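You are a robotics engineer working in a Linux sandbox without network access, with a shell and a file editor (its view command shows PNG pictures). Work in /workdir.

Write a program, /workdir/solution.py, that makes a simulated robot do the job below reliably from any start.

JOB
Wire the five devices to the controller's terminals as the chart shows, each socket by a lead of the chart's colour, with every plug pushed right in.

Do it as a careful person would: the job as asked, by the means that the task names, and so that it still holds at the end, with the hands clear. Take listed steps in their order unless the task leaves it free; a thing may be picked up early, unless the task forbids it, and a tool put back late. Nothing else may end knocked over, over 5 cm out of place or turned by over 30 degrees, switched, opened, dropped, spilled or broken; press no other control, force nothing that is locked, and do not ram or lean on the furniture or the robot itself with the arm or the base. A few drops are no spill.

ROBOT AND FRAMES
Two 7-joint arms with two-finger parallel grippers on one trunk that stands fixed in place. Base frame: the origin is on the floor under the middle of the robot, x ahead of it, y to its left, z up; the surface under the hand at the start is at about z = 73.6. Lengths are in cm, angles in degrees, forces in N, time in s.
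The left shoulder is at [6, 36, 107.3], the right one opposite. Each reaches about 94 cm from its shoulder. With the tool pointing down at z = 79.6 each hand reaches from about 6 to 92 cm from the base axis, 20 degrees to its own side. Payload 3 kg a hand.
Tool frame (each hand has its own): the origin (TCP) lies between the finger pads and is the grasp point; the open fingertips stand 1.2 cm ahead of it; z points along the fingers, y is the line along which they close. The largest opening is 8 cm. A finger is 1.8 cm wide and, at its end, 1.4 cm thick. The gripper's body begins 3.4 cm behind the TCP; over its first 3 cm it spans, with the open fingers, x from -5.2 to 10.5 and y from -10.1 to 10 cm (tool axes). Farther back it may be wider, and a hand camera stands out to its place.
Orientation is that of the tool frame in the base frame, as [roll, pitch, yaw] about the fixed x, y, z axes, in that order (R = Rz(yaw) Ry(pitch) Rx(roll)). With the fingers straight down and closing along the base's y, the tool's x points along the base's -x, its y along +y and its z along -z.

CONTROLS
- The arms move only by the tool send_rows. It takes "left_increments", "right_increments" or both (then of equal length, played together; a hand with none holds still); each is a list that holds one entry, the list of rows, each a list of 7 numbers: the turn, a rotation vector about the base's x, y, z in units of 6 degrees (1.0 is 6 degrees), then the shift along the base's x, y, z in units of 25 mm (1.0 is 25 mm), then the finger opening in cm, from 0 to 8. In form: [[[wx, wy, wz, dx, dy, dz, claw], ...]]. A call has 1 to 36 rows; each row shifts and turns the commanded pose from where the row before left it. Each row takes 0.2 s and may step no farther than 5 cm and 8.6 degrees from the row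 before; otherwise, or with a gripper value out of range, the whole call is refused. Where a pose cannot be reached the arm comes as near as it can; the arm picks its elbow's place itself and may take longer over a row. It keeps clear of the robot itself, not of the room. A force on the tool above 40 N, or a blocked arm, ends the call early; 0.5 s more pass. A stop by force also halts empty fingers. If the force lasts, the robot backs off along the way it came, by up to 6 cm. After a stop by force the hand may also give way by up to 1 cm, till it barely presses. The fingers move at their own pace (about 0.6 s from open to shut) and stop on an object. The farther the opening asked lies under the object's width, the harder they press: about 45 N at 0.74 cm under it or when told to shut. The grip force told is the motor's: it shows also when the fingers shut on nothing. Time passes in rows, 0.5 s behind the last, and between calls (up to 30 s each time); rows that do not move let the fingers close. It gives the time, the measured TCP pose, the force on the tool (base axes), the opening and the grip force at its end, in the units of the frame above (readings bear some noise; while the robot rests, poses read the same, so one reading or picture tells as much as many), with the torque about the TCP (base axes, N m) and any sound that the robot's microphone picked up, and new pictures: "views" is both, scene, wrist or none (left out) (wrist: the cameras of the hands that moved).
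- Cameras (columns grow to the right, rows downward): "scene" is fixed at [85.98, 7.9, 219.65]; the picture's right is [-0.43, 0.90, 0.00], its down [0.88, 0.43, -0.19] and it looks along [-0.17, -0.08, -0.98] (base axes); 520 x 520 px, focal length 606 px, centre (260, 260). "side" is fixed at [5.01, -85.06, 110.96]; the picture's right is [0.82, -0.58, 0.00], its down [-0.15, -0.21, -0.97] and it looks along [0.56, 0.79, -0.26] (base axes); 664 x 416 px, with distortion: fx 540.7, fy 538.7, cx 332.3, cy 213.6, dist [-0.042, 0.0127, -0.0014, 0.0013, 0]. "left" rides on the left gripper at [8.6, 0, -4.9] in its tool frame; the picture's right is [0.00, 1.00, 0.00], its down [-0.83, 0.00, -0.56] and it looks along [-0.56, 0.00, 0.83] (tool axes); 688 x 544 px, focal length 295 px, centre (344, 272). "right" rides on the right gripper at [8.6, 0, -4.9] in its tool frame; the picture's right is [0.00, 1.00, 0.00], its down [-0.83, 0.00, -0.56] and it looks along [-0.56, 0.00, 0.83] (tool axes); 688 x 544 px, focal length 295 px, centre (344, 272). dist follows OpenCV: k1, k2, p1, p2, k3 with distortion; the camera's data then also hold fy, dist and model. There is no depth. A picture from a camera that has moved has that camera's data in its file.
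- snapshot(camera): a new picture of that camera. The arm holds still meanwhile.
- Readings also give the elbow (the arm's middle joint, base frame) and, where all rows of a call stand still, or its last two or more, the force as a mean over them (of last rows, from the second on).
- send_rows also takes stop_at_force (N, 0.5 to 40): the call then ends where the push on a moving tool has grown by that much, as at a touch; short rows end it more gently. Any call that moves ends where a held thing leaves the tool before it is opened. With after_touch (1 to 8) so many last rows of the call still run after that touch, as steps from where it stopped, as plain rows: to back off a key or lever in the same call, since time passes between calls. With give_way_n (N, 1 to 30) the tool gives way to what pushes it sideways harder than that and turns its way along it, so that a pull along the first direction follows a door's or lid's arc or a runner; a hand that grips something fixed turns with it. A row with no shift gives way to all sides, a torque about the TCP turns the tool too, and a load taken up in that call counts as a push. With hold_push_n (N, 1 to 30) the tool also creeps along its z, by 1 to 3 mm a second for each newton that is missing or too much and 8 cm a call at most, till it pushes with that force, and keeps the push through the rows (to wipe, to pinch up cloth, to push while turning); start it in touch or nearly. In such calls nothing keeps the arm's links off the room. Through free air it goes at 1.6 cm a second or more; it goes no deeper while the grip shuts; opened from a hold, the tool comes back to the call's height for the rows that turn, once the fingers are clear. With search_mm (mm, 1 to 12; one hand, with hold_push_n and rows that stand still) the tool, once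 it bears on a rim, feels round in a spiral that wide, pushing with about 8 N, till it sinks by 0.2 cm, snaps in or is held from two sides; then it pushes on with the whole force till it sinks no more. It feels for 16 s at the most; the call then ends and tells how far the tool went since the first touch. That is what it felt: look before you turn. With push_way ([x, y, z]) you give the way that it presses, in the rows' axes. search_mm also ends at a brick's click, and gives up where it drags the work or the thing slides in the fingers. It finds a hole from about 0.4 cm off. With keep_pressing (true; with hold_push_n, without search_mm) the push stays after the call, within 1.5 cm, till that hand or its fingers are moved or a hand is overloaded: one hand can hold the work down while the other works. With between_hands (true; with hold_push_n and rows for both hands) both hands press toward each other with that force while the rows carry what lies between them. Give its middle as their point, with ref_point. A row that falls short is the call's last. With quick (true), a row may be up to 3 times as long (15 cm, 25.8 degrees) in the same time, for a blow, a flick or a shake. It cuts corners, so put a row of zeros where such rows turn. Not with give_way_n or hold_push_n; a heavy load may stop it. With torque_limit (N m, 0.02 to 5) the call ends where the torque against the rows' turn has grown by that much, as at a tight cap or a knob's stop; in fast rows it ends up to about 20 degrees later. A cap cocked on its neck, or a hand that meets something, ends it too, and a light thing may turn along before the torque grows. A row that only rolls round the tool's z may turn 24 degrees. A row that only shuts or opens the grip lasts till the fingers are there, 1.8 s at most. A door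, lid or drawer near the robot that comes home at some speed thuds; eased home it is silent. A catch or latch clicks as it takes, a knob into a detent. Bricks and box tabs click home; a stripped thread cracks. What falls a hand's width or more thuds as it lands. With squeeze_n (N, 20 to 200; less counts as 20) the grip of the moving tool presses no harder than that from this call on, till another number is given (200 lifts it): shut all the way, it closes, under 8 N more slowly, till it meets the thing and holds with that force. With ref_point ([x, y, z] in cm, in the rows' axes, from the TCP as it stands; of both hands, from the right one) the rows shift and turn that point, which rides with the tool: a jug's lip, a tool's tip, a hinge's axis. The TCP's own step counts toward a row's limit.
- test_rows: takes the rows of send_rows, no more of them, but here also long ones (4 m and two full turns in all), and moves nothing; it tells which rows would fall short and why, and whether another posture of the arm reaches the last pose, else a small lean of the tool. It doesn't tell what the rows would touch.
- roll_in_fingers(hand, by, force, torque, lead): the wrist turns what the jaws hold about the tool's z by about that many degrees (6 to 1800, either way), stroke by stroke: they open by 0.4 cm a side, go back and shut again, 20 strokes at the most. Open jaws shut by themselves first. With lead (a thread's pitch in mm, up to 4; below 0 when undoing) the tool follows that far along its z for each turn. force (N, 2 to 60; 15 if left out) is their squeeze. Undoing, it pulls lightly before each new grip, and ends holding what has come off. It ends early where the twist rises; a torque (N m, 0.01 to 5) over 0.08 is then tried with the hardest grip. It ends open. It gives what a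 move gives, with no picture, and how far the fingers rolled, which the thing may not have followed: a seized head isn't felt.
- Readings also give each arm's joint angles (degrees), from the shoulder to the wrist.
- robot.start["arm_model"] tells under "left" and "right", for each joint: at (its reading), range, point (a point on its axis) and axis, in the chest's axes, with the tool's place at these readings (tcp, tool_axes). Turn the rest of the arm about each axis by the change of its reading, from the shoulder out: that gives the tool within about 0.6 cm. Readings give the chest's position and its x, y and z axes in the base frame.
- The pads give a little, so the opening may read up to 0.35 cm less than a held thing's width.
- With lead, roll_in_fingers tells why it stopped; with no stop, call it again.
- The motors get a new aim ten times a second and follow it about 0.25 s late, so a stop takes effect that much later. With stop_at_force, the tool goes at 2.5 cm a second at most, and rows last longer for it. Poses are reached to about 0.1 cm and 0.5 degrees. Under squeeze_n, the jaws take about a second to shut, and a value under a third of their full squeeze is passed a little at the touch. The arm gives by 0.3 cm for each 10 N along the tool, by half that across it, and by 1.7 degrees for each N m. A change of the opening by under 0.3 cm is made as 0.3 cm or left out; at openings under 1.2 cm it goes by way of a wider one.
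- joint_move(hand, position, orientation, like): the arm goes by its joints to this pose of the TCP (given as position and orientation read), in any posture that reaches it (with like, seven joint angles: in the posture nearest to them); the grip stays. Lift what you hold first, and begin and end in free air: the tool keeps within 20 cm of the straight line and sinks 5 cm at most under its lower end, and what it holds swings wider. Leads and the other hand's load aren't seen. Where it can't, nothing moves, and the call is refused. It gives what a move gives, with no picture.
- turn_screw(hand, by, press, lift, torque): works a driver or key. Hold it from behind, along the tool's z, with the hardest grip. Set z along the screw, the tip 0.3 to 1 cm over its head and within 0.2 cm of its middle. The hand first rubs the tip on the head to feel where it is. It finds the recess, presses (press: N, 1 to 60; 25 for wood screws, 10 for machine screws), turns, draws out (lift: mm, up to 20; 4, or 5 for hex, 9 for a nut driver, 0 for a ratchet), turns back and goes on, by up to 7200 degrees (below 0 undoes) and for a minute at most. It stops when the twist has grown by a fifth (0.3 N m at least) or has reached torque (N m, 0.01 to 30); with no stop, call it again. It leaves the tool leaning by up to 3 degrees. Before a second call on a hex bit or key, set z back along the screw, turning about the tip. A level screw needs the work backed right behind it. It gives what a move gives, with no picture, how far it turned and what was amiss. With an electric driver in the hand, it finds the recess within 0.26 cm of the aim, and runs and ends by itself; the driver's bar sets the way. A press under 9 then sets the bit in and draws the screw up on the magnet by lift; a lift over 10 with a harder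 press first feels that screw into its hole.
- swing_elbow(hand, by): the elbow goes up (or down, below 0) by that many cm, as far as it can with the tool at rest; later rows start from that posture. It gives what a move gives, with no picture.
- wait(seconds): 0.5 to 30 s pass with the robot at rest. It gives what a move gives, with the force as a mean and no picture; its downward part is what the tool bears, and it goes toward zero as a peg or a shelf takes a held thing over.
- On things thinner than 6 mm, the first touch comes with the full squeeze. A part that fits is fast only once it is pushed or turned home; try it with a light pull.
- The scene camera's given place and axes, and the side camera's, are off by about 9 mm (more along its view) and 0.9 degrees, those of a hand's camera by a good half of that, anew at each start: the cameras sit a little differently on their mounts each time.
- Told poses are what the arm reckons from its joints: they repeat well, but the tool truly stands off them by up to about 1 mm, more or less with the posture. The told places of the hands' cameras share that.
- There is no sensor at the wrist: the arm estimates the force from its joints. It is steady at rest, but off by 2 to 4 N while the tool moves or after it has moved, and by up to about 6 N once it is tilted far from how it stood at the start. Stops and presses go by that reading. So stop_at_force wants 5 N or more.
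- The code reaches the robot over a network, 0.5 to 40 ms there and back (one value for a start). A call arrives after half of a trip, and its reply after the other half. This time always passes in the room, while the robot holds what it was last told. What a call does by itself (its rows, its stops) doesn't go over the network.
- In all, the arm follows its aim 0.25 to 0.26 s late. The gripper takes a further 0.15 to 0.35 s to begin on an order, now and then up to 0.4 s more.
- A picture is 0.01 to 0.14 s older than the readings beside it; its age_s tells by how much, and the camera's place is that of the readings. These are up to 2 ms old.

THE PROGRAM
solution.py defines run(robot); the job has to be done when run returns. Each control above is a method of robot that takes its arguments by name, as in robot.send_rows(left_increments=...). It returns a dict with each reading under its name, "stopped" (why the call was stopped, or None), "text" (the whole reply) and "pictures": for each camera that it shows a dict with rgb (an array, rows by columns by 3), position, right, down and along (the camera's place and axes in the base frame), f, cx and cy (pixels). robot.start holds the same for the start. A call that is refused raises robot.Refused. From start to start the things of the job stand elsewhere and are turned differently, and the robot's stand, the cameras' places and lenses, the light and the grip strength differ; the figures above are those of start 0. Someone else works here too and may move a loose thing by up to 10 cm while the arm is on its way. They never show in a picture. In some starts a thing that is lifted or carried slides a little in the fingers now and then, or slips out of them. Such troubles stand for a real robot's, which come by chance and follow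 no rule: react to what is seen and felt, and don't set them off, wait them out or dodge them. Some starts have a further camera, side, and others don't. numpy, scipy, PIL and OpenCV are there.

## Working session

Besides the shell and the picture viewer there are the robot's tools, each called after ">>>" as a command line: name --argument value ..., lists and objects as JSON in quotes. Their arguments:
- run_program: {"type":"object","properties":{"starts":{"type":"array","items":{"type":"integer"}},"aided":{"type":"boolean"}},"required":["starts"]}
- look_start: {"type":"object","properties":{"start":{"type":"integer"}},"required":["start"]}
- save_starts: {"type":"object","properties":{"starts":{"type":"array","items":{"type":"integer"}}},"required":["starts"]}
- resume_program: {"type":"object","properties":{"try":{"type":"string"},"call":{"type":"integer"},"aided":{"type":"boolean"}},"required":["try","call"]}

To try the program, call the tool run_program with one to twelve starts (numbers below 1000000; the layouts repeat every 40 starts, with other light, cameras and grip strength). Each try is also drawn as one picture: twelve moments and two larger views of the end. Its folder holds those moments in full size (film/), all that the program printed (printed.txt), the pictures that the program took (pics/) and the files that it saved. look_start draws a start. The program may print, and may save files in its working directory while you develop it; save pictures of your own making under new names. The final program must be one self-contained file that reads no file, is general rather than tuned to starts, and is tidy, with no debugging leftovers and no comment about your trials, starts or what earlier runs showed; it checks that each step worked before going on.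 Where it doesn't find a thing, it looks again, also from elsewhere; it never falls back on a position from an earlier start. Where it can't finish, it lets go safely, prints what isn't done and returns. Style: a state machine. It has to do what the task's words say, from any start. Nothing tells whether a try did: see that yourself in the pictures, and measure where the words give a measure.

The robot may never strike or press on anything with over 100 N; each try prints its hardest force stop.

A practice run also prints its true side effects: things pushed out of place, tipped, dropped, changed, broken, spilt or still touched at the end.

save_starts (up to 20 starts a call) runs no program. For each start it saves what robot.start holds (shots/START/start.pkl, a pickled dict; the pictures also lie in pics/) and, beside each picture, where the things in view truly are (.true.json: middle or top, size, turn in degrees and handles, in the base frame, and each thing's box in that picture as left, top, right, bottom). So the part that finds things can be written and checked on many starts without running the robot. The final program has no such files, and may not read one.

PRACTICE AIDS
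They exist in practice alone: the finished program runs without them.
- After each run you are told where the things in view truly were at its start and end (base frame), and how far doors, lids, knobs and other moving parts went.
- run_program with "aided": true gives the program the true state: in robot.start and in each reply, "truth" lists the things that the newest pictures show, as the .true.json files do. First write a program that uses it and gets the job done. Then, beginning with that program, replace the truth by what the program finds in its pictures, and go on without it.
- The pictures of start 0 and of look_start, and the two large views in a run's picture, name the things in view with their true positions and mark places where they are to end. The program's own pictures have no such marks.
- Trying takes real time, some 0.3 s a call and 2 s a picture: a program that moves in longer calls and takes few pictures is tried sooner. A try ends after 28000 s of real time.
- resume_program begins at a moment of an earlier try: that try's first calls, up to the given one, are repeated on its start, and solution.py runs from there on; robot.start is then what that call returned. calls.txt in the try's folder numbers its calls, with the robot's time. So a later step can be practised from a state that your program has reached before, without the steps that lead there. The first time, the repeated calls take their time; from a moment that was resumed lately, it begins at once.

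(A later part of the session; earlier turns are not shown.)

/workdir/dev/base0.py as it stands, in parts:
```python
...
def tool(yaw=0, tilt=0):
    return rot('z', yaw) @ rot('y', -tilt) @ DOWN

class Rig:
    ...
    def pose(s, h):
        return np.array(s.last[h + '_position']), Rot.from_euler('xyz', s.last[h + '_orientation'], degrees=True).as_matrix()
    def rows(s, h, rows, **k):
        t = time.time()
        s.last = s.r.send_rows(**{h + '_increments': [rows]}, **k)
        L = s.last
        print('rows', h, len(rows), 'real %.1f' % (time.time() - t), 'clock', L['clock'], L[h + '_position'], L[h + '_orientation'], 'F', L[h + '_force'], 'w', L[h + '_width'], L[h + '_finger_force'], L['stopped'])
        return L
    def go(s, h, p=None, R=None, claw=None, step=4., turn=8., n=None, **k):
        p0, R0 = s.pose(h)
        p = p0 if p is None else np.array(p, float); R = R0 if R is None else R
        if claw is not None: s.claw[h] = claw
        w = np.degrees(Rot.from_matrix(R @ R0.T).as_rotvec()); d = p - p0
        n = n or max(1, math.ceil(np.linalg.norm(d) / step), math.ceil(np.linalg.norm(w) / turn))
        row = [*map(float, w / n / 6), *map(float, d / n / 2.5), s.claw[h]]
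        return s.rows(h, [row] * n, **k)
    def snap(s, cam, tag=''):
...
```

View /workdir/tmp/a.png

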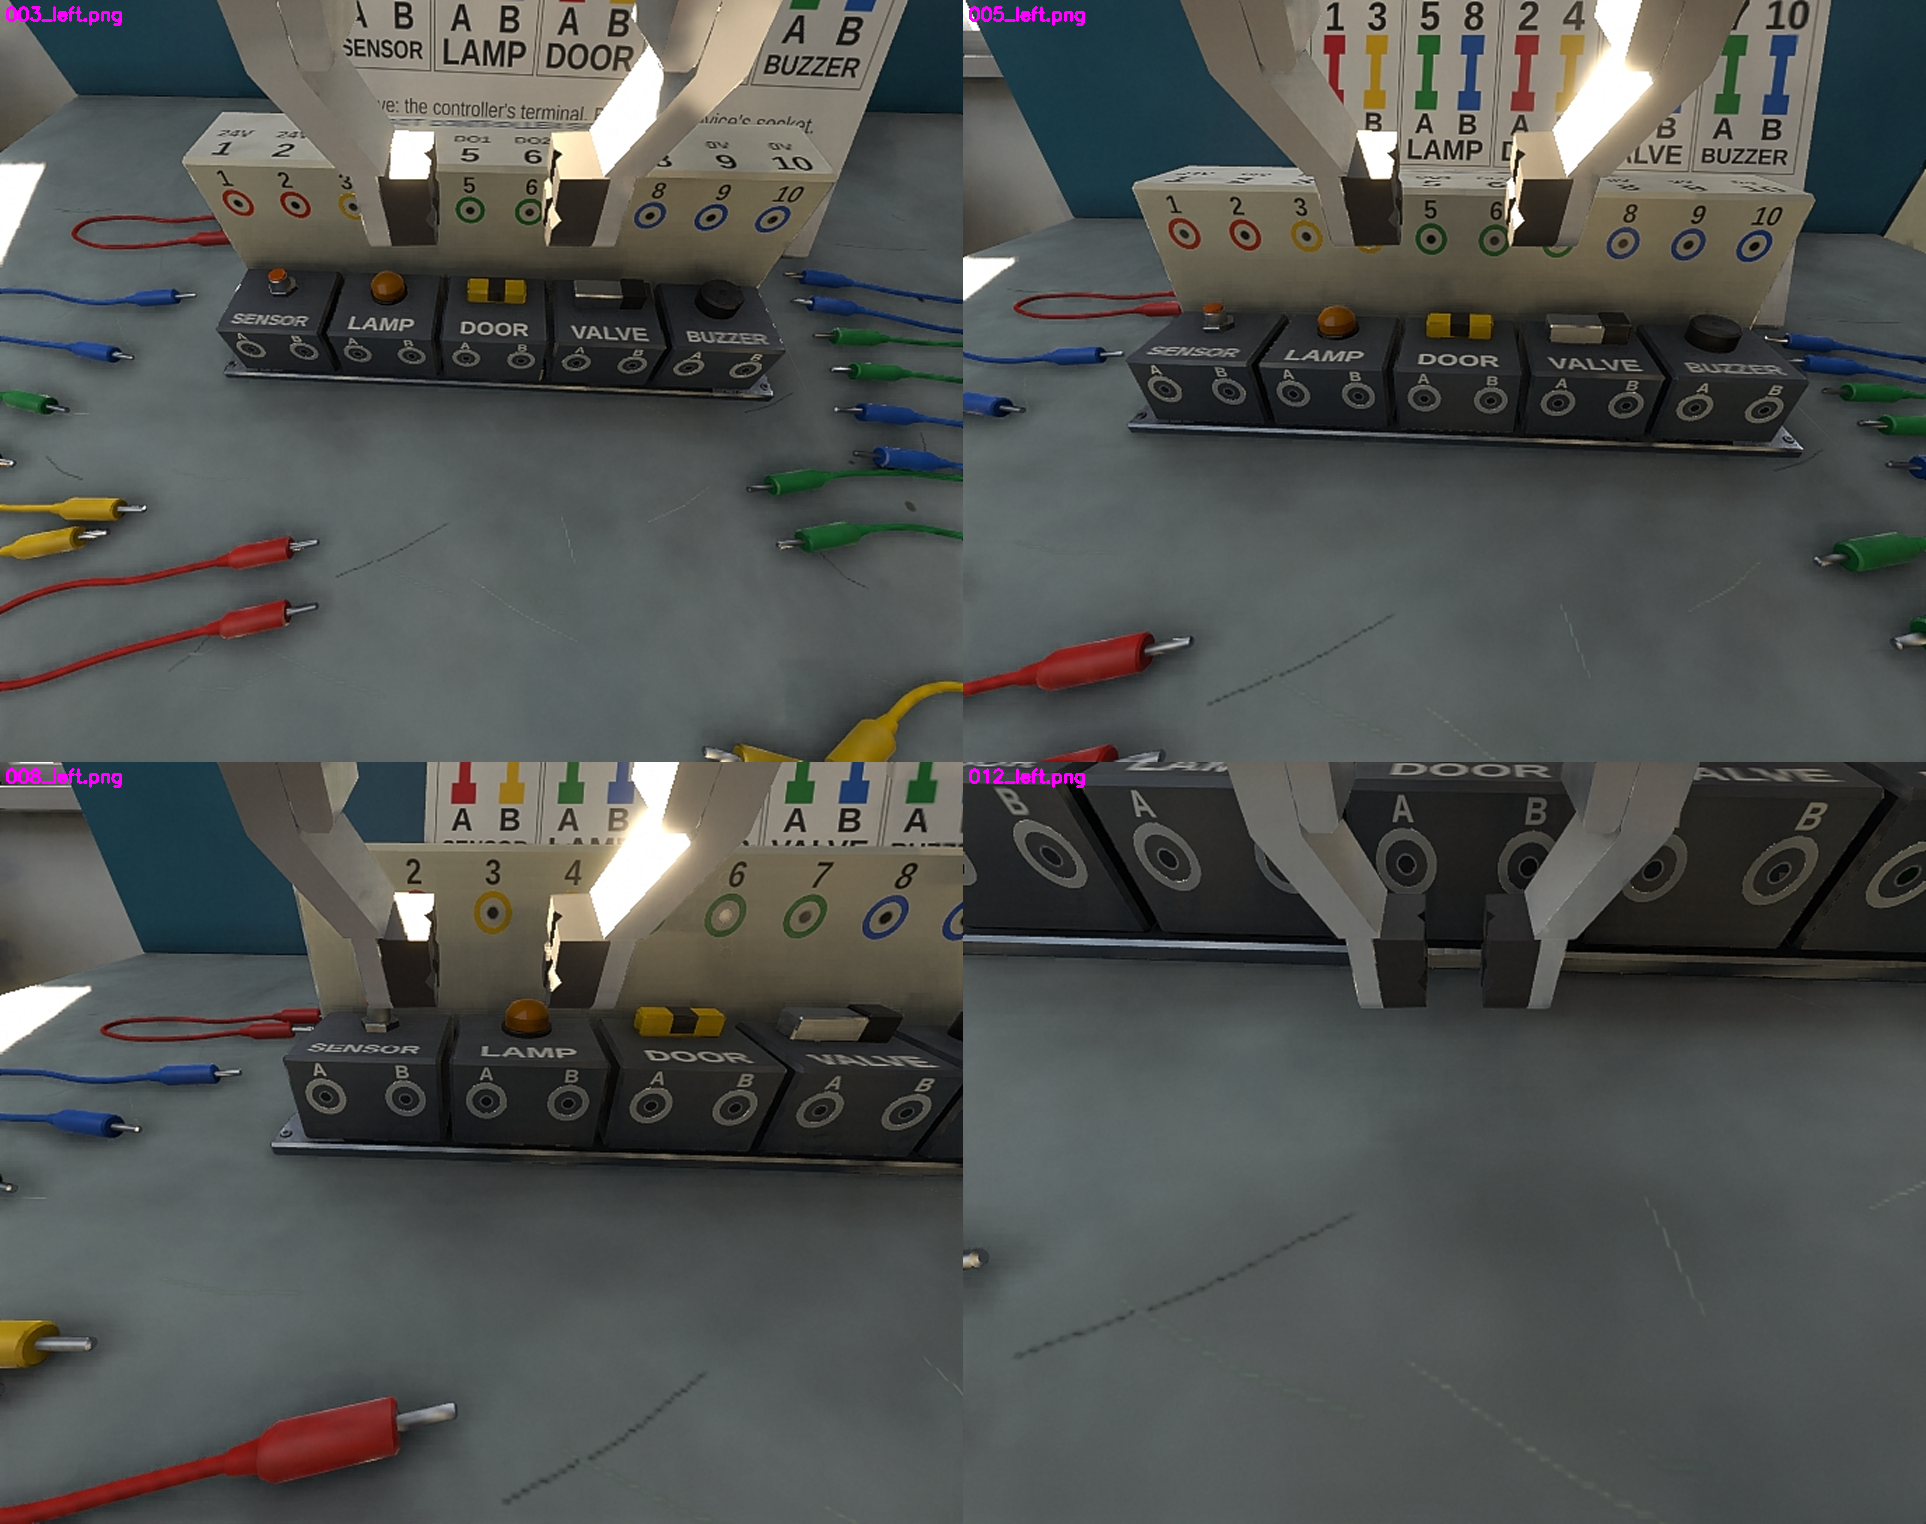

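View /workdir/tmp/b.png

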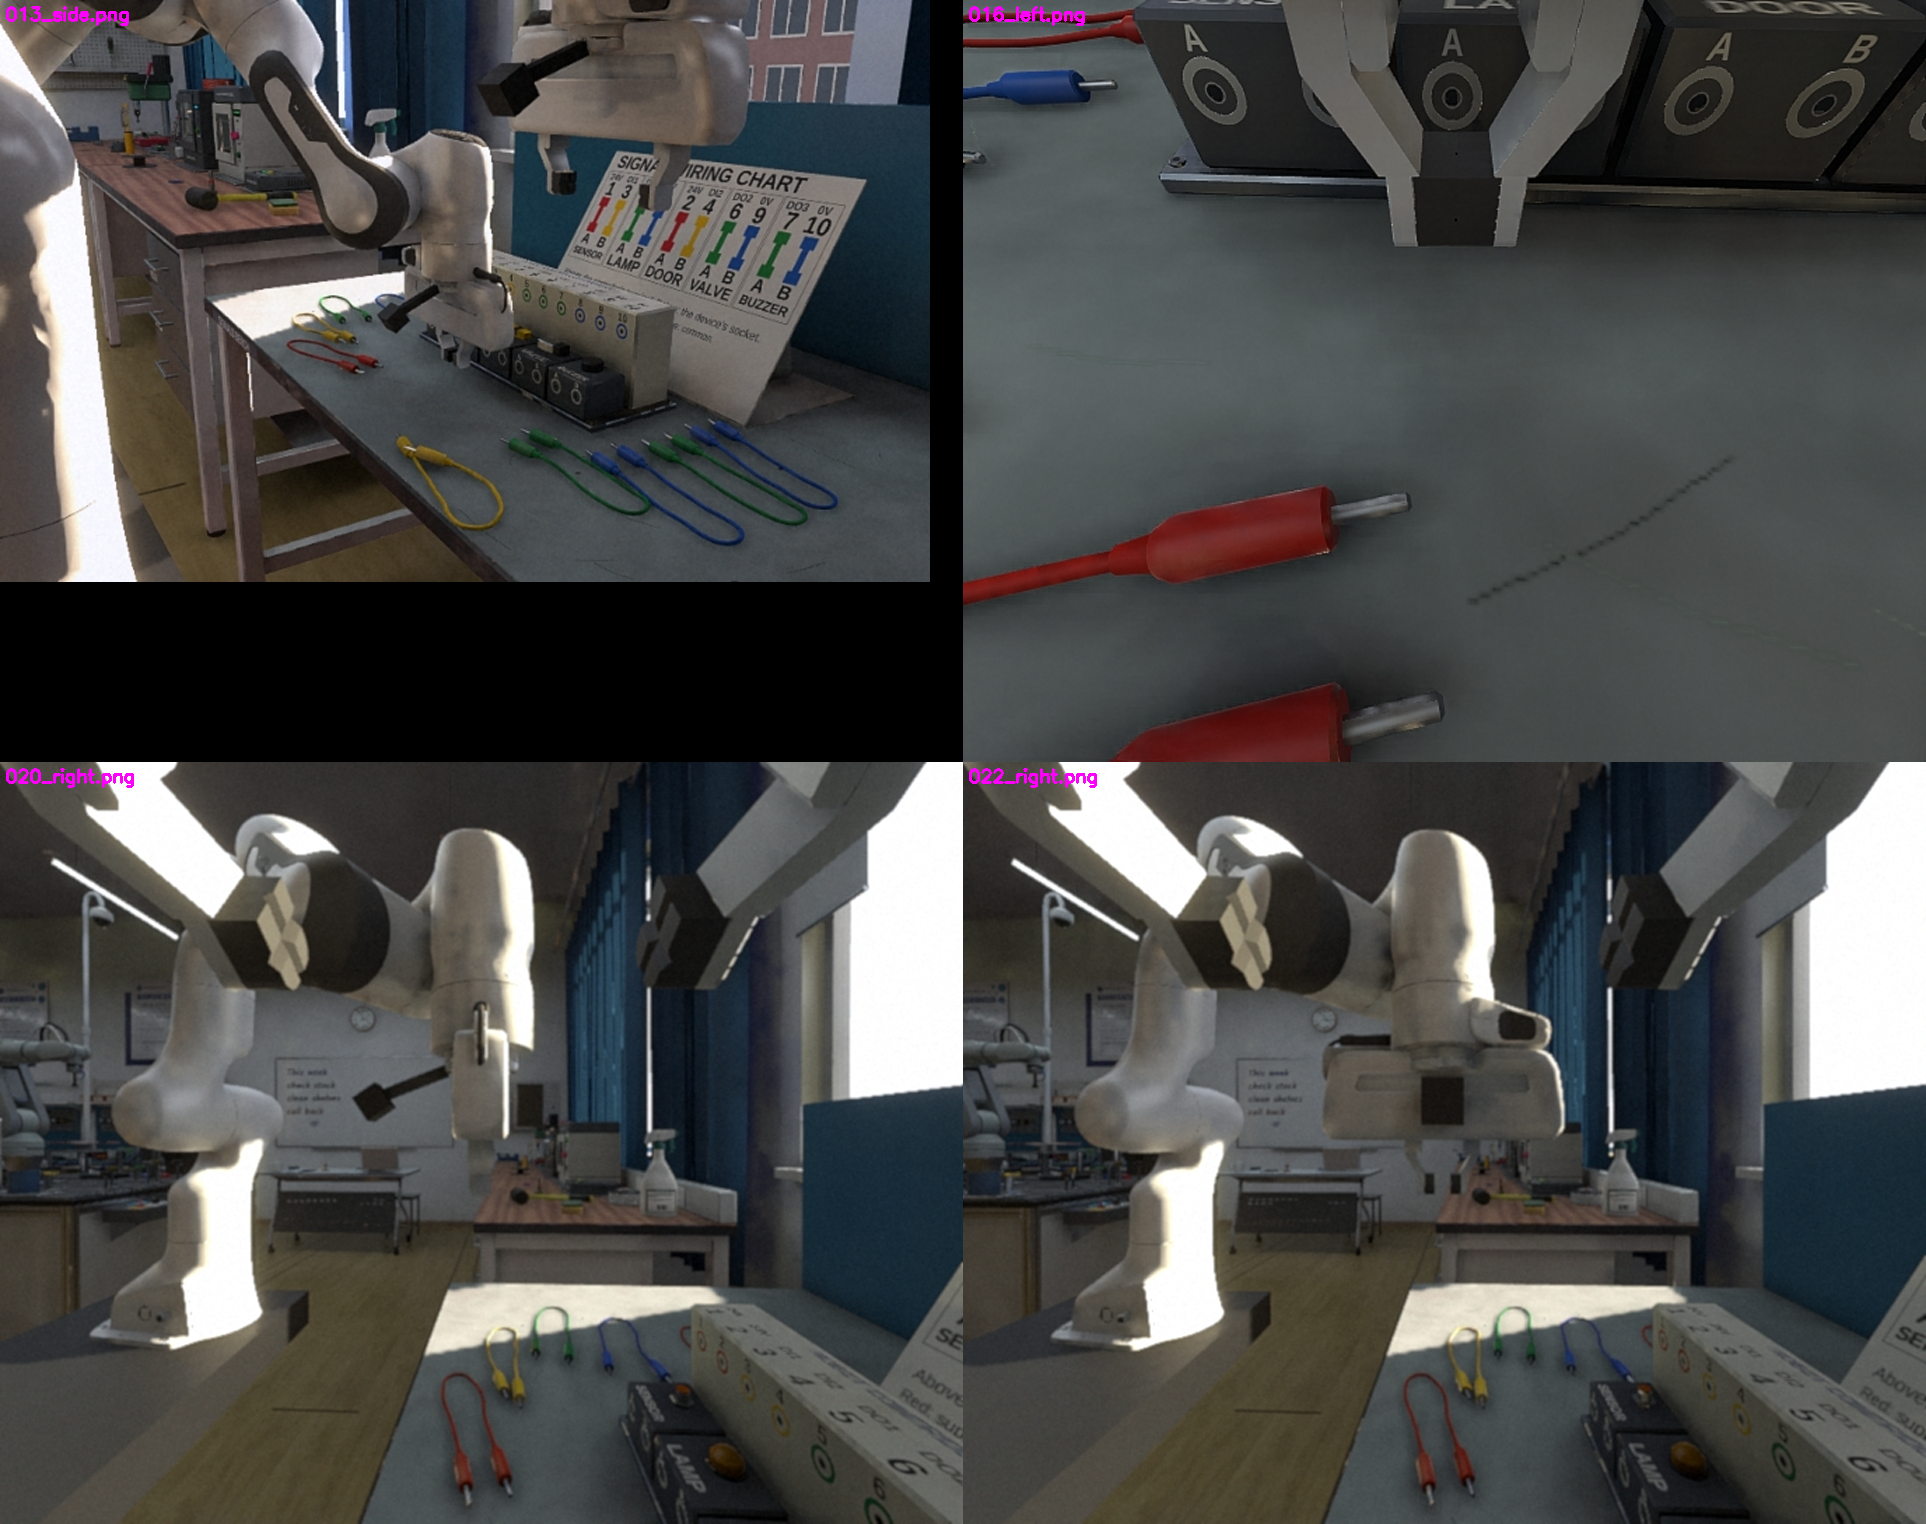

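```bash
cd /workdir; cat > dev/tri0.py <<'E'
import json,numpy as np
P='runs/003_start0/pics/'
def cam(n): return json.load(open(P+n+'.json'))
def ray(c,x,y,ox=0,oy=0):
    u=687-((x-ox+.5)/1.4-.5); v=543-((y-oy+.5)/1.4-.5)
    d=np.array(c['along'])+(u-c['cx'])/c['f']*np.array(c['right'])+(v-c['cy'])/c['f']*np.array(c['down'])
    return np.array(c['position']),d/np.linalg.norm(d)
def tri(rs):
    A=sum(np.eye(3)-np.outer(d,d) for o,d in rs); b=sum((np.eye(3)-np.outer(d,d))@o for o,d in rs)
    p=np.linalg.solve(A,b); return p.round(2),[round(float(np.linalg.norm(np.cross(p-o,d))),2) for o,d in rs]
a,b,c=cam('003_left'),cam('005_left'),cam('008_left')
D3=[(250,349), (303,352), (357,354), (411,356), (466,358), (520,360), (576,363), (632,365), (689,367), (746,369)]
D5=[(1164,390), (1228,392), (1293,394), (1358,397), (1424,399), (1490,401), (1557,404), (1626,406), (1694,408), (1764,411)]
D8=[(325,1097), (405,1099), (486,1101), (567,1104), (651,1106), (734,1108), (819,1110), (906,1112),None,None]
C3=[(238,204), (295,205), (353,207), None, (470,210), (529,211), None, (649,215), (710,217), (772,219)]
C5=[(1184,234), (1245,235), (1306,237), None, (1431,239), (1494,241), None, (1623,243), (1688,245), (1754,246)]
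C8=[None,None,(492,912),None,None,(725,915),(805,916),(885,917),None,None]
for L in ((D3,D5,D8),(C3,C5,C8)):
  for i in range(10):
    rs=[ray(k,*l[i],*o) for k,l,o in zip((a,b,c),L,((0,0),(963,0),(0,762))) if l[i]]
    if len(rs)>1: print(i+1,tri(rs))
print('ctrl top front left',tri([ray(a,184,161),ray(b,1133,185,963)]))
print('ctrl top front right',tri([ray(a,836,176),ray(b,1813,198,963)]))
print('ctrl top back left',tri([ray(a,220,113),ray(b,1188,167,963)]))
print('dev top front left',tri([ray(a,217,326),ray(b,1128,362,963),ray(c,283,1058,0,762)]))
print('dev top back left',tri([ray(a,250,268),ray(b,1187,312,963),ray(c,325,1010,0,762)]))
print('plate left',tri([ray(a,224,371),ray(b,1128,423,963),ray(c,272,1140,0,762)]))
print('lamp top',tri([ray(a,388,272),ray(b,1336,306,963),ray(c,527,999,0,762)]))
e=cam('016_left')
def onz(r,z): o,d=r; return (o+d*(z-o[2])/d[2]).round(2)
for n,p in dict(tip=(1410,501),front=(1325,517),rear=(1160,548),cone=(1112,560)).items(): print(n,onz(ray(e,*p,963),74.27))
E
python3 dev/tri0.py
python3 - <<'E'
import json,numpy as np
for i in range(28):
    T=json.load(open(f'/workdir/shots/{i}/pics/000_scene.true.json'))['things']
    print(i,[ (t['centre'][0],t['centre'][1],t['tilt']) for t in T if 'plug' in t['name']], set(tuple(t['size']) for t in T if 'size' in t), min(t['foot_top_z'][0] for t in T if 'size' in t))
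E
```

```text
1 (array([64.53,  9.33, 76.85]), [0.04, 0.04, 0.04])
2 (array([64.21,  5.44, 76.93]), [0.04, 0.02, 0.03])
3 (array([64.03,  1.62, 76.93]), [0.03, 0.02, 0.02])
4 (array([63.9 , -2.16, 76.84]), [0.04, 0.04, 0.02])
5 (array([63.68, -6.01, 76.87]), [0.05, 0.05, 0.04])
6 (array([63.5 , -9.77, 76.88]), [0.06, 0.04, 0.04])
7 (array([ 63.27, -13.58,  76.87]), [0.04, 0.06, 0.02])
8 (array([ 63.09, -17.41,  76.88]), [0.03, 0.05, 0.02])
9 (array([ 63.21, -21.46,  76.56]), [0.04, 0.04])
10 (array([ 63.13, -25.47,  76.42]), [0.01, 0.01])
1 (array([71.18,  8.97, 83.87]), [0.0, 0.0])
2 (array([71.08,  5.18, 83.85]), [0.01, 0.01])
3 (array([70.67,  1.28, 83.93]), [0.03, 0.06, 0.03])
5 (array([70.53, -6.33, 83.82]), [0.01, 0.01])
6 (array([ 70.17, -10.15,  83.9 ]), [0.07, 0.08, 0.05])
8 (array([ 69.76, -17.77,  83.9 ]), [0.05, 0.03, 0.03])
9 (array([ 69.85, -21.74,  83.74]), [0.01, 0.01])
10 (array([ 69.57, -25.54,  83.78]), [0.0, 0.0])
ctrl top front left (array([71.34, 10.98, 86.62]), [0.02, 0.02])
ctrl top front right (array([ 69.94, -27.93,  86.39]), [0.01, 0.01])
ctrl top back left (array([77.66, 11.  , 86.59]), [0.04, 0.04])
dev top front left (array([65.22, 11.11, 78.47]), [0.07, 0.13, 0.07])
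dev top back left (array([70.89, 10.58, 78.79]), [0.11, 0.14, 0.24])
plate left (array([64.38, 12.45, 74.4 ]), [0.02, 0.05, 0.04])
lamp top (array([68.61, -0.51, 80.29]), [0.07, 0.09, 0.02])
tip [52.11  2.55 74.27]
front [51.78  4.29 74.27]
rear [51.18  7.45 74.27]
cone [50.96  8.3  74.27]
0 [(48.6, 4.9, 90), (51.9, 5.6, 90), (80.7, 18.8, 90), (84.3, 17.7, 90), (52.4, 18.3, 90), (54.3, 16.8, 90), (42.7, -19.9, 90), (43.1, -23.8, 96), (57.6, 26.8, 90), (61.9, 25.5, 90)] {(1.3, 1.3, 5.7)} 73.6
1 [(37.9, 9.7, 90), (41.2, 10.4, 90), (55.5, 25.4, 90), (58.1, 24.3, 90), (39.9, 22.5, 90), (43.3, 23.1, 90), (40.9, -16.2, 90), (43.5, -14.1, 90), (46.2, 24.8, 90), (49.5, 25.5, 90)] {(1.2, 1.2, 5.5)} 73.2
2 [(48.6, 18.1, 90), (51.7, 16.8, 90), (76.4, 34.7, 88), (79.3, 37.6, 90), (59.1, 25.7, 90), (62.3, 24.8, 90), (51.6, -6.4, 90), (55.2, -8.1, 90), (57.0, 34.2, 90), (62.7, 33.6, 88)] {(1.2, 1.2, 5.5)} 74.1
3 [(46.5, 14.7, 90), (51.5, 14.9, 90), (72.0, 33.1, 90), (79.7, 32.4, 90), (54.1, 21.9, 90), (57.3, 25.2, 90), (43.1, -20.6, 90), (45.6, -18.0, 90), (39.6, 28.8, 90), (47.5, 26.8, 90)] {(1.3, 1.3, 5.7)} 73.9
4 [(49.4, 3.0, 90), (51.9, 0.7, 90), (67.4, 14.6, 90), (76.4, 14.6, 90), (44.5, 11.5, 90), (47.6, 12.8, 90), (43.0, -16.6, 90), (46.1, -15.1, 90), (54.7, 11.9, 90), (57.9, 10.5, 90)] {(1.2, 1.2, 5.3)} 74.8
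5 [(42.9, 9.5, 90), (46.1, 8.4, 90), (61.8, 25.3, 90), (64.8, 23.7, 90), (33.3, 11.2, 90), (36.5, 10.1, 90), (46.9, -15.9, 90), (50.3, -16.3, 90), (44.6, 27.7, 90), (48.5, 26.7, 90)] {(1.3, 1.3, 5.7)} 75.0
6 [(35.1, -2.9, 90), (36.9, -1.6, 90), (56.8, 22.2, 90), (60.1, 21.3, 90), (41.4, -2.3, 84), (43.7, 7.5, 88), (38.9, -36.1, 90), (42.2, -36.9, 90), (44.7, 10.0, 90), (47.8, 9.3, 90)] {(1.2, 1.2, 5.3)} 72.8
7 [(48.6, 10.5, 87), (51.9, 13.3, 88), (68.7, 28.6, 90), (76.5, 26.0, 90), (39.4, 12.5, 87), (42.3, 10.5, 91), (55.4, -11.4, 90), (51.2, -6.4, 90), (53.2, 29.1, 90), (57.7, 21.8, 90)] {(1.2, 1.2, 5.5)} 74.5
8 [(47.4, -6.4, 90), (49.4, -7.0, 90), (62.4, 7.1, 90), (65.2, 5.2, 90), (35.2, 2.9, 90), (40.3, 2.7, 90), (44.2, -27.1, 90), (47.3, -28.5, 90), (52.2, 17.1, 90), (52.1, 13.7, 90)] {(1.2, 1.2, 5.3)} 73.3
9 [(45.4, 11.1, 90), (48.7, 11.9, 90), (65.6, 33.0, 90), (71.4, 34.4, 90), (55.3, 17.1, 90), (58.5, 16.1, 90), (46.6, -9.9, 90), (51.4, -11.6, 90), (50.6, 23.3, 90), (53.8, 24.5, 90)] {(1.2, 1.2, 5.4)} 74.0
10 [(52.1, 0.1, 90), (51.8, -2.4, 90), (77.8, 4.9, 90), (84.0, 9.6, 90), (44.3, -0.1, 90), (50.6, 2.3, 90), (46.9, -21.3, 90), (49.0, -25.8, 90), (57.7, 15.9, 90), (66.1, 15.8, 90)] {(1.3, 1.3, 5.6)} 74.8
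11 [(33.4, 22.0, 90), (43.3, 26.5, 90), (62.8, 36.6, 90), (66.9, 34.9, 90), (49.4, 25.7, 90), (52.2, 27.5, 90), (41.3, -10.7, 90), (44.8, -11.4, 90), (47.8, 36.9, 90), (50.7, 35.5, 90)] {(1.2, 1.2, 5.4)} 73.0
12 [(42.5, 31.7, 90), (48.2, 23.4, 89), (72.6, 28.5, 90), (76.6, 30.6, 90), (47.9, 13.3, 90), (50.7, 15.2, 90), (57.1, -9.9, 90), (60.4, -9.1, 90), (57.4, 21.9, 90), (60.2, 23.9, 90)] {(1.2, 1.2, 5.3)} 73.4
13 [(57.0, 18.0, 90), (60.3, 17.4, 90), (77.4, 40.7, 90), (80.9, 42.3, 90), (60.0, 27.1, 87), (63.2, 26.1, 90), (53.1, -12.6, 90), (62.1, -13.9, 90), (57.1, 41.5, 90), (60.4, 38.6, 90)] {(1.2, 1.2, 5.3)} 74.5
14 [(35.1, 0.4, 90), (38.7, -2.2, 90), (63.7, 8.5, 90), (67.0, 9.3, 90), (44.4, -4.9, 90), (49.7, -3.1, 90), (21.5, -34.4, 90), (26.6, -27.8, 90), (45.2, 7.5, 90), (52.4, 5.9, 90)] {(1.3, 1.3, 5.6)} 74.7
15 [(41.6, 13.1, 90), (44.9, 12.8, 90), (59.6, 35.7, 90), (62.9, 36.5, 90), (39.8, 22.1, 90), (42.3, 24.4, 90), (50.9, -8.4, 90), (55.7, -10.0, 90), (47.2, 25.0, 90), (50.6, 25.1, 90)] {(1.3, 1.3, 5.7)} 73.1
16 [(51.9, 15.9, 90), (55.2, 16.5, 90), (67.1, 43.0, 90), (73.0, 38.0, 90), (44.8, 16.9, 90), (45.3, 19.0, 90), (60.3, -7.4, 90), (63.1, -5.4, 90), (54.9, 23.9, 90), (57.9, 25.6, 90)] {(1.3, 1.3, 5.6)} 73.2
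17 [(39.5, 10.5, 90), (42.9, 9.9, 90), (57.2, 30.6, 90), (60.5, 30.9, 90), (37.8, 18.2, 90), (43.0, 18.4, 90), (40.6, -16.5, 90), (45.0, -14.3, 90), (42.3, 30.7, 90), (44.8, 35.2, 90)] {(1.2, 1.2, 5.3)} 73.8
18 [(48.4, 5.7, 90), (53.8, 9.2, 90), (71.0, 17.9, 90), (80.6, 13.3, 90), (57.3, 4.8, 90), (60.5, 3.6, 90), (41.7, -19.2, 90), (45.8, -28.6, 90), (58.0, 16.6, 90), (61.3, 16.9, 90)] {(1.3, 1.3, 5.7)} 74.2
19 [(51.6, 13.0, 90), (55.0, 13.3, 90), (60.8, 39.4, 90), (65.9, 36.9, 90), (38.4, 7.1, 90), (41.0, 9.2, 90), (44.1, -28.0, 90), (46.1, -26.2, 90), (48.7, 22.8, 90), (52.1, 22.6, 90)] {(1.2, 1.2, 5.4)} 74.9
20 [(34.6, 37.8, 90), (45.0, 46.8, 89), (62.2, 52.3, 90), (67.3, 53.2, 90), (50.2, 36.3, 90), (53.5, 35.4, 90), (55.1, 8.5, 90), (57.6, 10.8, 90), (49.1, 44.1, 90), (51.6, 49.9, 90)] {(1.2, 1.2, 5.5)} 73.5
21 [(51.6, 12.0, 90), (55.2, 11.8, 90), (76.6, 23.6, 90), (82.2, 16.7, 90), (46.1, 18.5, 90), (49.8, 21.4, 90), (44.1, -19.7, 90), (48.3, -24.5, 90), (56.7, 28.0, 90), (61.2, 30.0, 90)] {(1.2, 1.2, 5.4)} 74.8
22 [(49.4, 9.1, 90), (52.1, 11.2, 90), (74.1, 23.9, 90), (80.3, 24.1, 90), (59.2, 15.9, 90), (62.1, 14.1, 90), (51.4, -11.8, 90), (54.2, -10.0, 90), (58.2, 33.4, 90), (63.4, 31.3, 90)] {(1.2, 1.2, 5.5)} 74.0
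23 [(54.9, -0.8, 90), (57.9, -2.5, 90), (82.1, 8.8, 90), (88.2, 8.0, 90), (44.8, 4.0, 90), (51.5, -0.5, 90), (37.3, -37.5, 90), (39.3, -36.6, 90), (61.4, 8.5, 90), (67.8, 9.3, 90)] {(1.2, 1.2, 5.6)} 73.1
24 [(43.1, 11.7, 90), (46.5, 11.8, 90), (61.7, 27.4, 89), (64.7, 28.2, 90), (33.4, 15.5, 90), (36.5, 14.5, 90), (36.7, -21.0, 90), (40.0, -20.0, 90), (45.5, 22.5, 88), (49.0, 22.6, 90)] {(1.2, 1.2, 5.5)} 73.0
25 [(53.6, 9.6, 90), (57.0, 10.0, 90), (76.8, 30.5, 90), (79.7, 28.3, 90), (51.8, 20.0, 90), (57.9, 19.8, 90), (36.4, -20.0, 90), (33.8, -22.3, 90), (59.9, 20.1, 90), (65.9, 20.6, 90)] {(1.2, 1.2, 5.6)} 74.6
26 [(42.6, 10.3, 90), (45.6, 8.8, 90), (64.4, 19.3, 90), (67.5, 21.2, 90), (43.2, 22.1, 90), (46.7, 22.2, 90), (30.6, -16.0, 90), (35.8, -23.5, 90), (50.1, 20.3, 89), (53.5, 20.3, 90)] {(1.2, 1.2, 5.5)} 74.9
27 [(47.3, 5.5, 90), (56.0, -0.6, 90), (80.3, 10.8, 90), (82.9, 8.7, 90), (58.9, -1.9, 90), (63.9, -0.8, 90), (43.6, -21.4, 90), (49.5, -24.4, 90), (64.2, 14.8, 90), (67.7, 14.5, 90)] {(1.3, 1.3, 5.6)} 74.0
```

```bash
cd /workdir; cat dev/base0.py > solution.py; cat >> solution.py <<'E'

def run(robot):
    g = Rig(robot)
    def tr(): print('   ', [(t['centre'], t.get('tilt')) for t in g.last['truth'][:3]], g.last['truth'][0]['corners'])
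    g.go('right', [52, -17, 90], tool(90, 10))
    g.go('left', [56, 6, 80], tool(-78.7, 0), claw=2.6)
    for i in range(3): g.rows('left', [[0,0,0,0,0,0,2.6]])
    for i in range(4): g.rows('left', [[0,0,0,0.01,0,0,2.6]])
    g.go('left', [56, 6, 76], tool(-78.7, 0))
    g.go('left', [56, 6, 74], tool(-78.7, 0), n=20, stop_at_force=6); print(g.last['text'])
    for i in range(2): g.rows('left', [[0,0,0,0,0,0,2.6]])
    for i in range(5): g.rows('left', [[0,0,0,0,0,0.02,2.6]])
    z = g.pose('left')[0][2]
    g.go('left', [56, 6, 78], tool(-78.7, 0))
    g.go('left', [51.8, 6.1, 78], tool(-78.7, 0)); g.snap('left')
    g.go('left', [51.8, 6.1, 74.87], tool(-78.7, 0), step=1); g.snap('left'); tr()
    g.rows('left', [[0,0,0,0,0,0,0]]); g.snap('left'); tr()
    for zz in (78, 84, 92, 100, 110, 120):
        g.go('left', [51.8, 6.1, zz], tool(-78.7, 0), step=2); g.snap('left'); g.snap('right'); tr()
    g.snap('side')
    for i in range(3):
        g.rows('left', [[0,0,0,0,0,0,0]]); tr()
    g.go('left', [51.8, 6.1, 120], tool(0, 0), step=2); g.snap('right'); tr()
    for zz in (110, 100, 90, 77):
        g.go('left', [51.8+(120-zz)*0.15, 6.1, zz], tool(0, 0), step=2); g.snap('right'); tr()
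    g.snap('left')
E
```

```text
(no output)
```

>>> run_program --starts '[0]' --aided true

```text
start 0: the program ran to its end; ended at 44 s after 58 calls; force stops 0; side effects: none; picture: runs/004_start0/film.png
truly, at the start (base frame, cm): red patch lead middle [48.2, 14.8, 73.9]; red plug middle [48.6, 4.9, 74.3], turned 120.0 degrees; red plug middle [51.9, 5.6, 74.3], turned 153.0 degrees; red patch lead middle [82.3, 28.0, 73.9]; red plug middle [80.7, 18.8, 74.3], turned -173.0 degrees; red plug middle [84.3, 17.7, 74.3], turned 157.0 degrees; yellow patch lead middle [53.1, 27.3, 73.9]; yellow plug middle [52.4, 18.3, 74.3], turned -165.0 degrees; yellow plug middle [54.3, 16.8, 74.3], turned 162.0 degrees; yellow patch lead middle [42.3, -31.0, 73.9]; yellow plug middle [42.7, -19.9, 74.3], turned 153.0 degrees; yellow plug middle [43.1, -23.8, 74.8], turned 112.0 degrees; green patch lead middle [61.5, 35.8, 73.9]; green plug middle [57.6, 26.8, 74.3], turned -8.0 degrees; green plug middle [61.9, 25.5, 74.3], turned 165.0 degrees; green patch lead middle [54.9, -36.4, 73.9]
truly, at the end (base frame, cm): red patch lead middle [48.2, 14.8, 73.9]; red plug middle [48.6, 4.9, 74.3], turned 155.0 degrees; red plug middle [51.8, 5.6, 74.3], turned 148.0 degrees; red patch lead middle [82.3, 28.0, 73.9]; red plug middle [80.7, 18.8, 74.3], turned -173.0 degrees; red plug middle [84.3, 17.7, 74.3], turned 157.0 degrees; yellow patch lead middle [53.1, 27.3, 73.9]; yellow plug middle [52.4, 18.3, 74.3], turned -165.0 degrees; yellow plug middle [54.3, 16.8, 74.3], turned 162.0 degrees; yellow patch lead middle [42.3, -31.0, 73.9]; yellow plug middle [42.7, -19.9, 74.3], turned 153.0 degrees; yellow plug middle [43.1, -23.8, 74.8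], turned 112.0 degrees; green patch lead middle [61.5, 35.8, 73.9]; green plug middle [57.6, 26.8, 74.3], turned -8.0 degrees; green plug middle [61.9, 25.5, 74.3], turned 165.0 degrees; green patch lead middle [54.9, -36.4, 73.9]
t real 0.4
    [([48.2, 14.8, 73.9], None), ([48.6, 4.9, 74.3], 90), ([51.8, 5.6, 74.3], 90)] [[48.0, 7.5, 74.3], [51.3, 8.1, 74.3], [47.8, 21.0, 73.8], [45.8, 20.4, 73.8]]
snap 16 side real 0.5
rows left 1 real 0.5 clock 32.6 [51.81, 6.13, 119.94] [180.0, 0.2, 100.8] F [1.6, -1.7, 0.1] w 0.0 35.3 None
    [([48.2, 14.8, 73.9], None), ([48.6, 4.9, 74.3], 90), ([51.8, 5.6, 74.3], 90)] [[48.0, 7.5, 74.3], [51.3, 8.1, 74.3], [47.8, 21.0, 73.8], [45.8, 20.4, 73.8]]
rows left 1 real 0.5 clock 33.3 [51.81, 6.13, 119.94] [180.0, 0.2, 100.8] F [1.7, -1.7, 0.1] w 0.0 34.4 None
    [([48.2, 14.8, 73.9], None), ([48.6, 4.9, 74.3], 90), ([51.8, 5.6, 74.3], 90)] [[48.0, 7.5, 74.3], [51.3, 8.1, 74.3], [47.8, 21.0, 73.8], [45.8, 20.4, 73.8]]
rows left 1 real 0.4 clock 34.1 [51.81, 6.13, 119.94] [180.0, 0.2, 100.8] F [1.7, -1.7, 0.1] w 0.0 35.3 None
    [([48.2, 14.8, 73.9], None), ([48.6, 4.9, 74.3], 90), ([51.8, 5.6, 74.3], 90)] [[48.0, 7.5, 74.3], [51.3, 8.1, 74.3], [47.8, 21.0, 73.8], [45.8, 20.4, 73.8]]
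rows left 10 real 1.2 clock 36.6 [51.86, 6.07, 120.06] [-179.8, 0.1, -179.6] F [1.9, -0.2, -0.3] w 2.6 0.1 None
snap 17 right real 0.5
    [([48.2, 14.8, 73.9], None), ([48.6, 4.9, 74.3], 90), ([51.8, 5.6, 74.3], 90)] [[48.0, 7.5, 74.3], [51.3, 8.1, 74.3], [47.8, 21.0, 73.8], [45.8, 20.4, 73.8]]
rows left 6 real 0.9 clock 38.4 [53.3, 6.1, 109.92] [179.7, -0.3, 179.6] F [2.7, -1.0, 0.2] w 2.6 0.1 None
snap 18 right real 0.5
    [([48.2, 14.8, 73.9], None), ([48.6, 4.9, 74.3], 90), ([51.8, 5.6, 74.3], 90)] [[48.0, 7.5, 74.3], [51.3, 8.1, 74.3], [47.8, 21.0, 73.8], [45.8, 20.4, 73.8]]
rows left 6 real 0.9 clock 40.1 [54.77, 6.1, 100.07] [-179.9, -0.1, -179.9] F [2.0, -0.7, -0.4] w 2.6 0.1 None
snap 19 right real 0.5
    [([48.2, 14.8, 73.9], None), ([48.6, 4.9, 74.3], 90), ([51.8, 5.6, 74.3], 90)] [[48.0, 7.5, 74.3], [51.3, 8.1, 74.3], [47.8, 21.0, 73.8], [45.8, 20.4, 73.8]]
rows left 6 real 0.9 clock 41.9 [56.28, 6.1, 90.0] [179.9, 0.3, -179.9] F [2.0, 1.0, -0.4] w 2.6 0.0 None
snap 20 right real 0.5
    [([48.2, 14.8, 73.9], None), ([48.6, 4.9, 74.3], 90), ([51.8, 5.6, 74.3], 90)] [[48.0, 7.5, 74.3], [51.3, 8.1, 74.3], [47.8, 21.0, 73.8], [45.8, 20.4, 73.8]]
rows left 7 real 1.0 clock 43.8 [58.26, 6.08, 76.97] [-179.9, 0.1, -179.9] F [0.6, -2.0, 0.5] w 2.6 0.0 None
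snap 21 right real 0.5
    [([48.2, 14.8, 73.9], None), ([48.6, 4.9, 74.3], 90), ([51.8, 5.6, 74.3], 90)] [[48.0, 7.5, 74.3], [51.3, 8.1, 74.3], [47.8, 21.0, 73.8], [45.8, 20.4, 73.8]]
snap 22 left real 0.4
```

```bash
cd /workdir; grep -v -E "^(right_|chest|snap)" runs/004_start0/printed.txt | head -42 | cut -c1-200; sed -i "s/        t = time.time()\n        s.last = s.r.send/XX/" dev/base0.py; python3 - <<'E'
s=open('/workdir/dev/base0.py').read()
s=s.replace("        L = s.last\n","        L = s.last; s.claw[h] = rows[-1][6]\n")
open('/workdir/dev/base0.py','w').write(s)
s=open('/workdir/solution.py').read()
s=s.replace("        L = s.last\n","        L = s.last; s.claw[h] = rows[-1][6]\n")+"    print(' '*3000)\n"
open('/workdir/solution.py','w').write(s)
E
```

```text
rows right 12 real 1.5 clock 3.0 [52.04, -16.94, 89.95] [-179.7, 10.0, -89.7] F [0.0, -0.7, -1.0] w 8.0 0.1 None
rows left 10 real 1.3 clock 5.5 [55.99, 5.96, 79.99] [179.7, 0.1, 101.2] F [3.0, -0.6, -0.5] w 2.56 0.1 None
rows left 1 real 0.5 clock 6.2 [55.98, 5.98, 79.97] [179.7, 0.2, 101.5] F [2.2, -1.6, -1.3] w 2.56 0.0 None
rows left 1 real 0.4 clock 7.0 [55.97, 5.98, 79.98] [179.8, 0.2, 101.5] F [2.2, -1.5, -1.2] w 2.56 0.1 None
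rows left 1 real 0.4 clock 7.7 [55.97, 5.98, 79.98] [179.8, 0.2, 101.5] F [2.2, -1.5, -1.2] w 2.56 0.1 None
rows left 1 real 0.4 clock 8.4 [55.97, 5.98, 79.98] [179.8, 0.2, 101.5] F [2.2, -1.6, -1.2] w 2.56 0.1 None
rows left 1 real 0.4 clock 9.1 [55.98, 5.98, 79.98] [179.8, 0.2, 101.5] F [2.2, -1.6, -1.2] w 2.56 0.1 None
rows left 1 real 0.4 clock 9.8 [55.97, 5.98, 79.98] [179.8, 0.2, 101.5] F [2.2, -1.6, -1.2] w 2.56 0.0 None
rows left 1 real 0.4 clock 10.6 [55.97, 5.98, 79.98] [179.8, 0.2, 101.5] F [2.2, -1.6, -1.2] w 2.56 0.1 None
rows left 1 real 0.6 clock 11.4 [56.12, 6.01, 76.02] [-179.6, -0.2, 101.0] F [2.3, -0.2, -1.2] w 2.56 0.0 None
rows left 20 real 0.9 clock 13.4 [56.08, 5.96, 75.57] [179.9, 0.0, 101.1] F [-1.4, 1.3, 5.3] w 2.56 0.0 stopped in row 7 (left hand): the force on the tool changed by as much as was asked; the command
clock: 13.4
left_position: [56.08, 5.96, 75.57]
left_orientation: [179.9, 0.0, 101.1]
left_force: [-1.4, 1.3, 5.3]
left_ft_torque: [-0.01, -0.37, 0.11]
left_width: 2.56
left_finger_force: 0.0
left_joint angles: [18.9, 38.0, 11.0, 117.1, -15.7, 26.2, -37.2]
left_elbow: [29.9, 26.11, 127.2]
left joints allow a turn about the tool's z of: [200.0, -200.0]
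stopped in row 7 (left hand): the force on the tool changed by as much as was asked; the commanded pose now lies on the row's line, as far along as the tool got
rows left 1 real 0.4 clock 14.1 [56.09, 5.96, 75.58] [179.9, 0.0, 101.1] F [0.7, 0.2, 2.6] w 2.56 0.1 None
rows left 1 real 0.4 clock 14.8 [56.09, 5.96, 75.58] [179.9, 0.0, 101.1] F [0.8, 0.3, 2.5] w 2.56 0.0 None
rows left 1 real 0.4 clock 15.6 [56.07, 5.97, 75.69] [179.9, 0.0, 101.1] F [1.6, 0.3, 1.1] w 2.56 0.0 None
rows left 1 real 0.4 clock 16.3 [56.07, 5.97, 75.67] [179.9, 0.0, 101.1] F [1.5, 0.3, 1.2] w 2.56 0.0 None
rows left 1 real 0.5 clock 17.0 [56.07, 5.98, 75.82] [179.9, 0.0, 101.1] F [1.1, 1.2, 0.7] w 2.56 0.0 None
rows left 1 real 0.4 clock 17.7 [56.06, 5.99, 75.8] [179.9, -0.1, 101.1] F [1.1, 1.2, 0.7] w 2.56 0.0 None
rows left 1 real 0.4 clock 18.5 [56.09, 5.99, 75.88] [179.9, 0.0, 101.1] F [3.1, 1.3, -0.3] w 2.56 0.1 None
rows left 1 real 0.4 clock 19.2 [55.94, 5.99, 77.96] [179.9, 0.0, 101.1] F [2.9, -2.2, 0.4] w 2.56 0.2 None
rows left 2 real 0.5 clock 20.1 [51.87, 6.13, 78.04] [-179.7, 0.1, 101.6] F [2.0, -1.4, -0.1] w 2.56 0.1 None
rows left 4 real 0.7 clock 21.5 [51.77, 6.07, 74.87] [180.0, -0.1, 101.6] F [2.3, -0.4, 0.4] w 2.56 0.1 None
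    [([48.2, 14.8, 73.9], None), ([48.6, 4.9, 74.3], 90), ([51.9, 5.6, 74.3], 90)] [[48.0, 7.5, 74.3], [51.4, 8.1, 74.3], [47.8, 21.0, 73.8], [45.8, 20.4, 73.8]]
rows left 1 real 1.0 clock 22.6 [51.77, 6.07, 74.88] [180.0, -0.1, 101.1] F [1.5, -1.5, 1.6] w 1.18 44.7 None
    [([48.2, 14.8, 73.9], None), ([48.6, 4.9, 74.3], 90), ([51.9, 5.6, 74.3], 90)] [[48.0, 7.5, 74.3], [51.4, 8.2, 74.3], [47.8, 21.0, 73.8], [45.8, 20.4, 73.8]]
rows left 2 real 1.0 clock 23.7 [51.74, 6.08, 77.98] [180.0, -0.1, 101.6] F [0.5, 0.2, 1.0] w 2.57 0.1 None
    [([48.2, 14.8, 73.9], None), ([48.6, 4.9, 74.3], 90), ([51.8, 5.6, 74.3], 90)] [[48.0, 7.5, 74.3], [51.3, 8.1, 74.3], [47.8, 21.0, 73.8], [45.8, 20.4, 73.8]]
rows left 4 real 0.7 clock 25.1 [51.8, 6.03, 83.96] [-180.0, -0.1, 101.1] F [1.3, 1.1, -1.2] w 2.57 0.0 None
    [([48.2, 14.8, 73.9], None), ([48.6, 4.9, 74.3], 90), ([51.8, 5.6, 74.3], 90)] [[48.0, 7.5, 74.3], [51.3, 8.1, 74.3], [47.8, 21.0, 73.8], [45.8, 20.4, 73.8]]
rows left 5 real 0.8 clock 26.7 [51.81, 6.19, 91.95] [-180.0, -0.1, 101.1] F [1.4, -0.7, -1.2] w 2.57 0.1 None
    [([48.2, 14.8, 73.9], None), ([48.6, 4.9, 74.3], 90), ([51.8, 5.6, 74.3], 90)] [[48.0, 7.5, 74.3], [51.3, 8.1, 74.3], [47.8, 21.0, 73.8], [45.8, 20.4, 73.8]]
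rows left 5 real 0.8 clock 28.2 [51.83, 6.03, 100.04] [-180.0, -0.1, 101.6] F [-1.3, -0.5, -2.0] w 2.57 0.1 None
```

>>> run_program --starts '[0]' --aided true

```text
start 0: the program ran to its end; ended at 43 s after 58 calls; force stops 0; side effects: io red b is still touched; picture: runs/005_start0/film.png
truly, at the start (base frame, cm): red patch lead middle [48.2, 14.8, 73.9]; red plug middle [48.6, 4.9, 74.3], turned 120.0 degrees; red plug middle [51.9, 5.6, 74.3], turned 153.0 degrees; red patch lead middle [82.3, 28.0, 73.9]; red plug middle [80.7, 18.8, 74.3], turned -173.0 degrees; red plug middle [84.3, 17.7, 74.3], turned 157.0 degrees; yellow patch lead middle [53.1, 27.3, 73.9]; yellow plug middle [52.4, 18.3, 74.3], turned -165.0 degrees; yellow plug middle [54.3, 16.8, 74.3], turned 162.0 degrees; yellow patch lead middle [42.3, -31.0, 73.9]; yellow plug middle [42.7, -19.9, 74.3], turned 153.0 degrees; yellow plug middle [43.1, -23.8, 74.8], turned 112.0 degrees; green patch lead middle [61.5, 35.8, 73.9]; green plug middle [57.6, 26.8, 74.3], turned -8.0 degrees; green plug middle [61.9, 25.5, 74.3], turned 165.0 degrees; green patch lead middle [54.9, -36.4, 73.9]
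truly, at the end (base frame, cm): red patch lead middle [47.8, 8.3, 74.5]; red plug middle [48.1, -2.2, 74.3], turned -161.0 degrees; red plug middle [58.8, 6.1, 76.4], turned -72.0 degrees; red patch lead middle [82.3, 28.0, 73.9]; red plug middle [80.7, 18.8, 74.3], turned -173.0 degrees; red plug middle [84.3, 17.7, 74.3], turned 157.0 degrees; yellow patch lead middle [53.1, 27.3, 73.9]; yellow plug middle [52.4, 18.3, 74.3], turned -165.0 degrees; yellow plug middle [54.3, 16.8, 74.3], turned 162.0 degrees; yellow patch lead middle [42.3, -31.0, 73.9]; yellow plug middle [42.7, -19.9, 74.3], turned 153.0 degrees; yellow plug middle [43.1, -23.8, 74.8], turned 112.0 degrees; green patch lead middle [61.5, 35.8, 73.9]; green plug middle [57.6, 26.8, 74.3], turned -8.0 degrees; green plug middle [61.9, 25.5, 74.3], turned 165.0 degrees; green patch lead middle [54.9, -36.4, 73.9]
```

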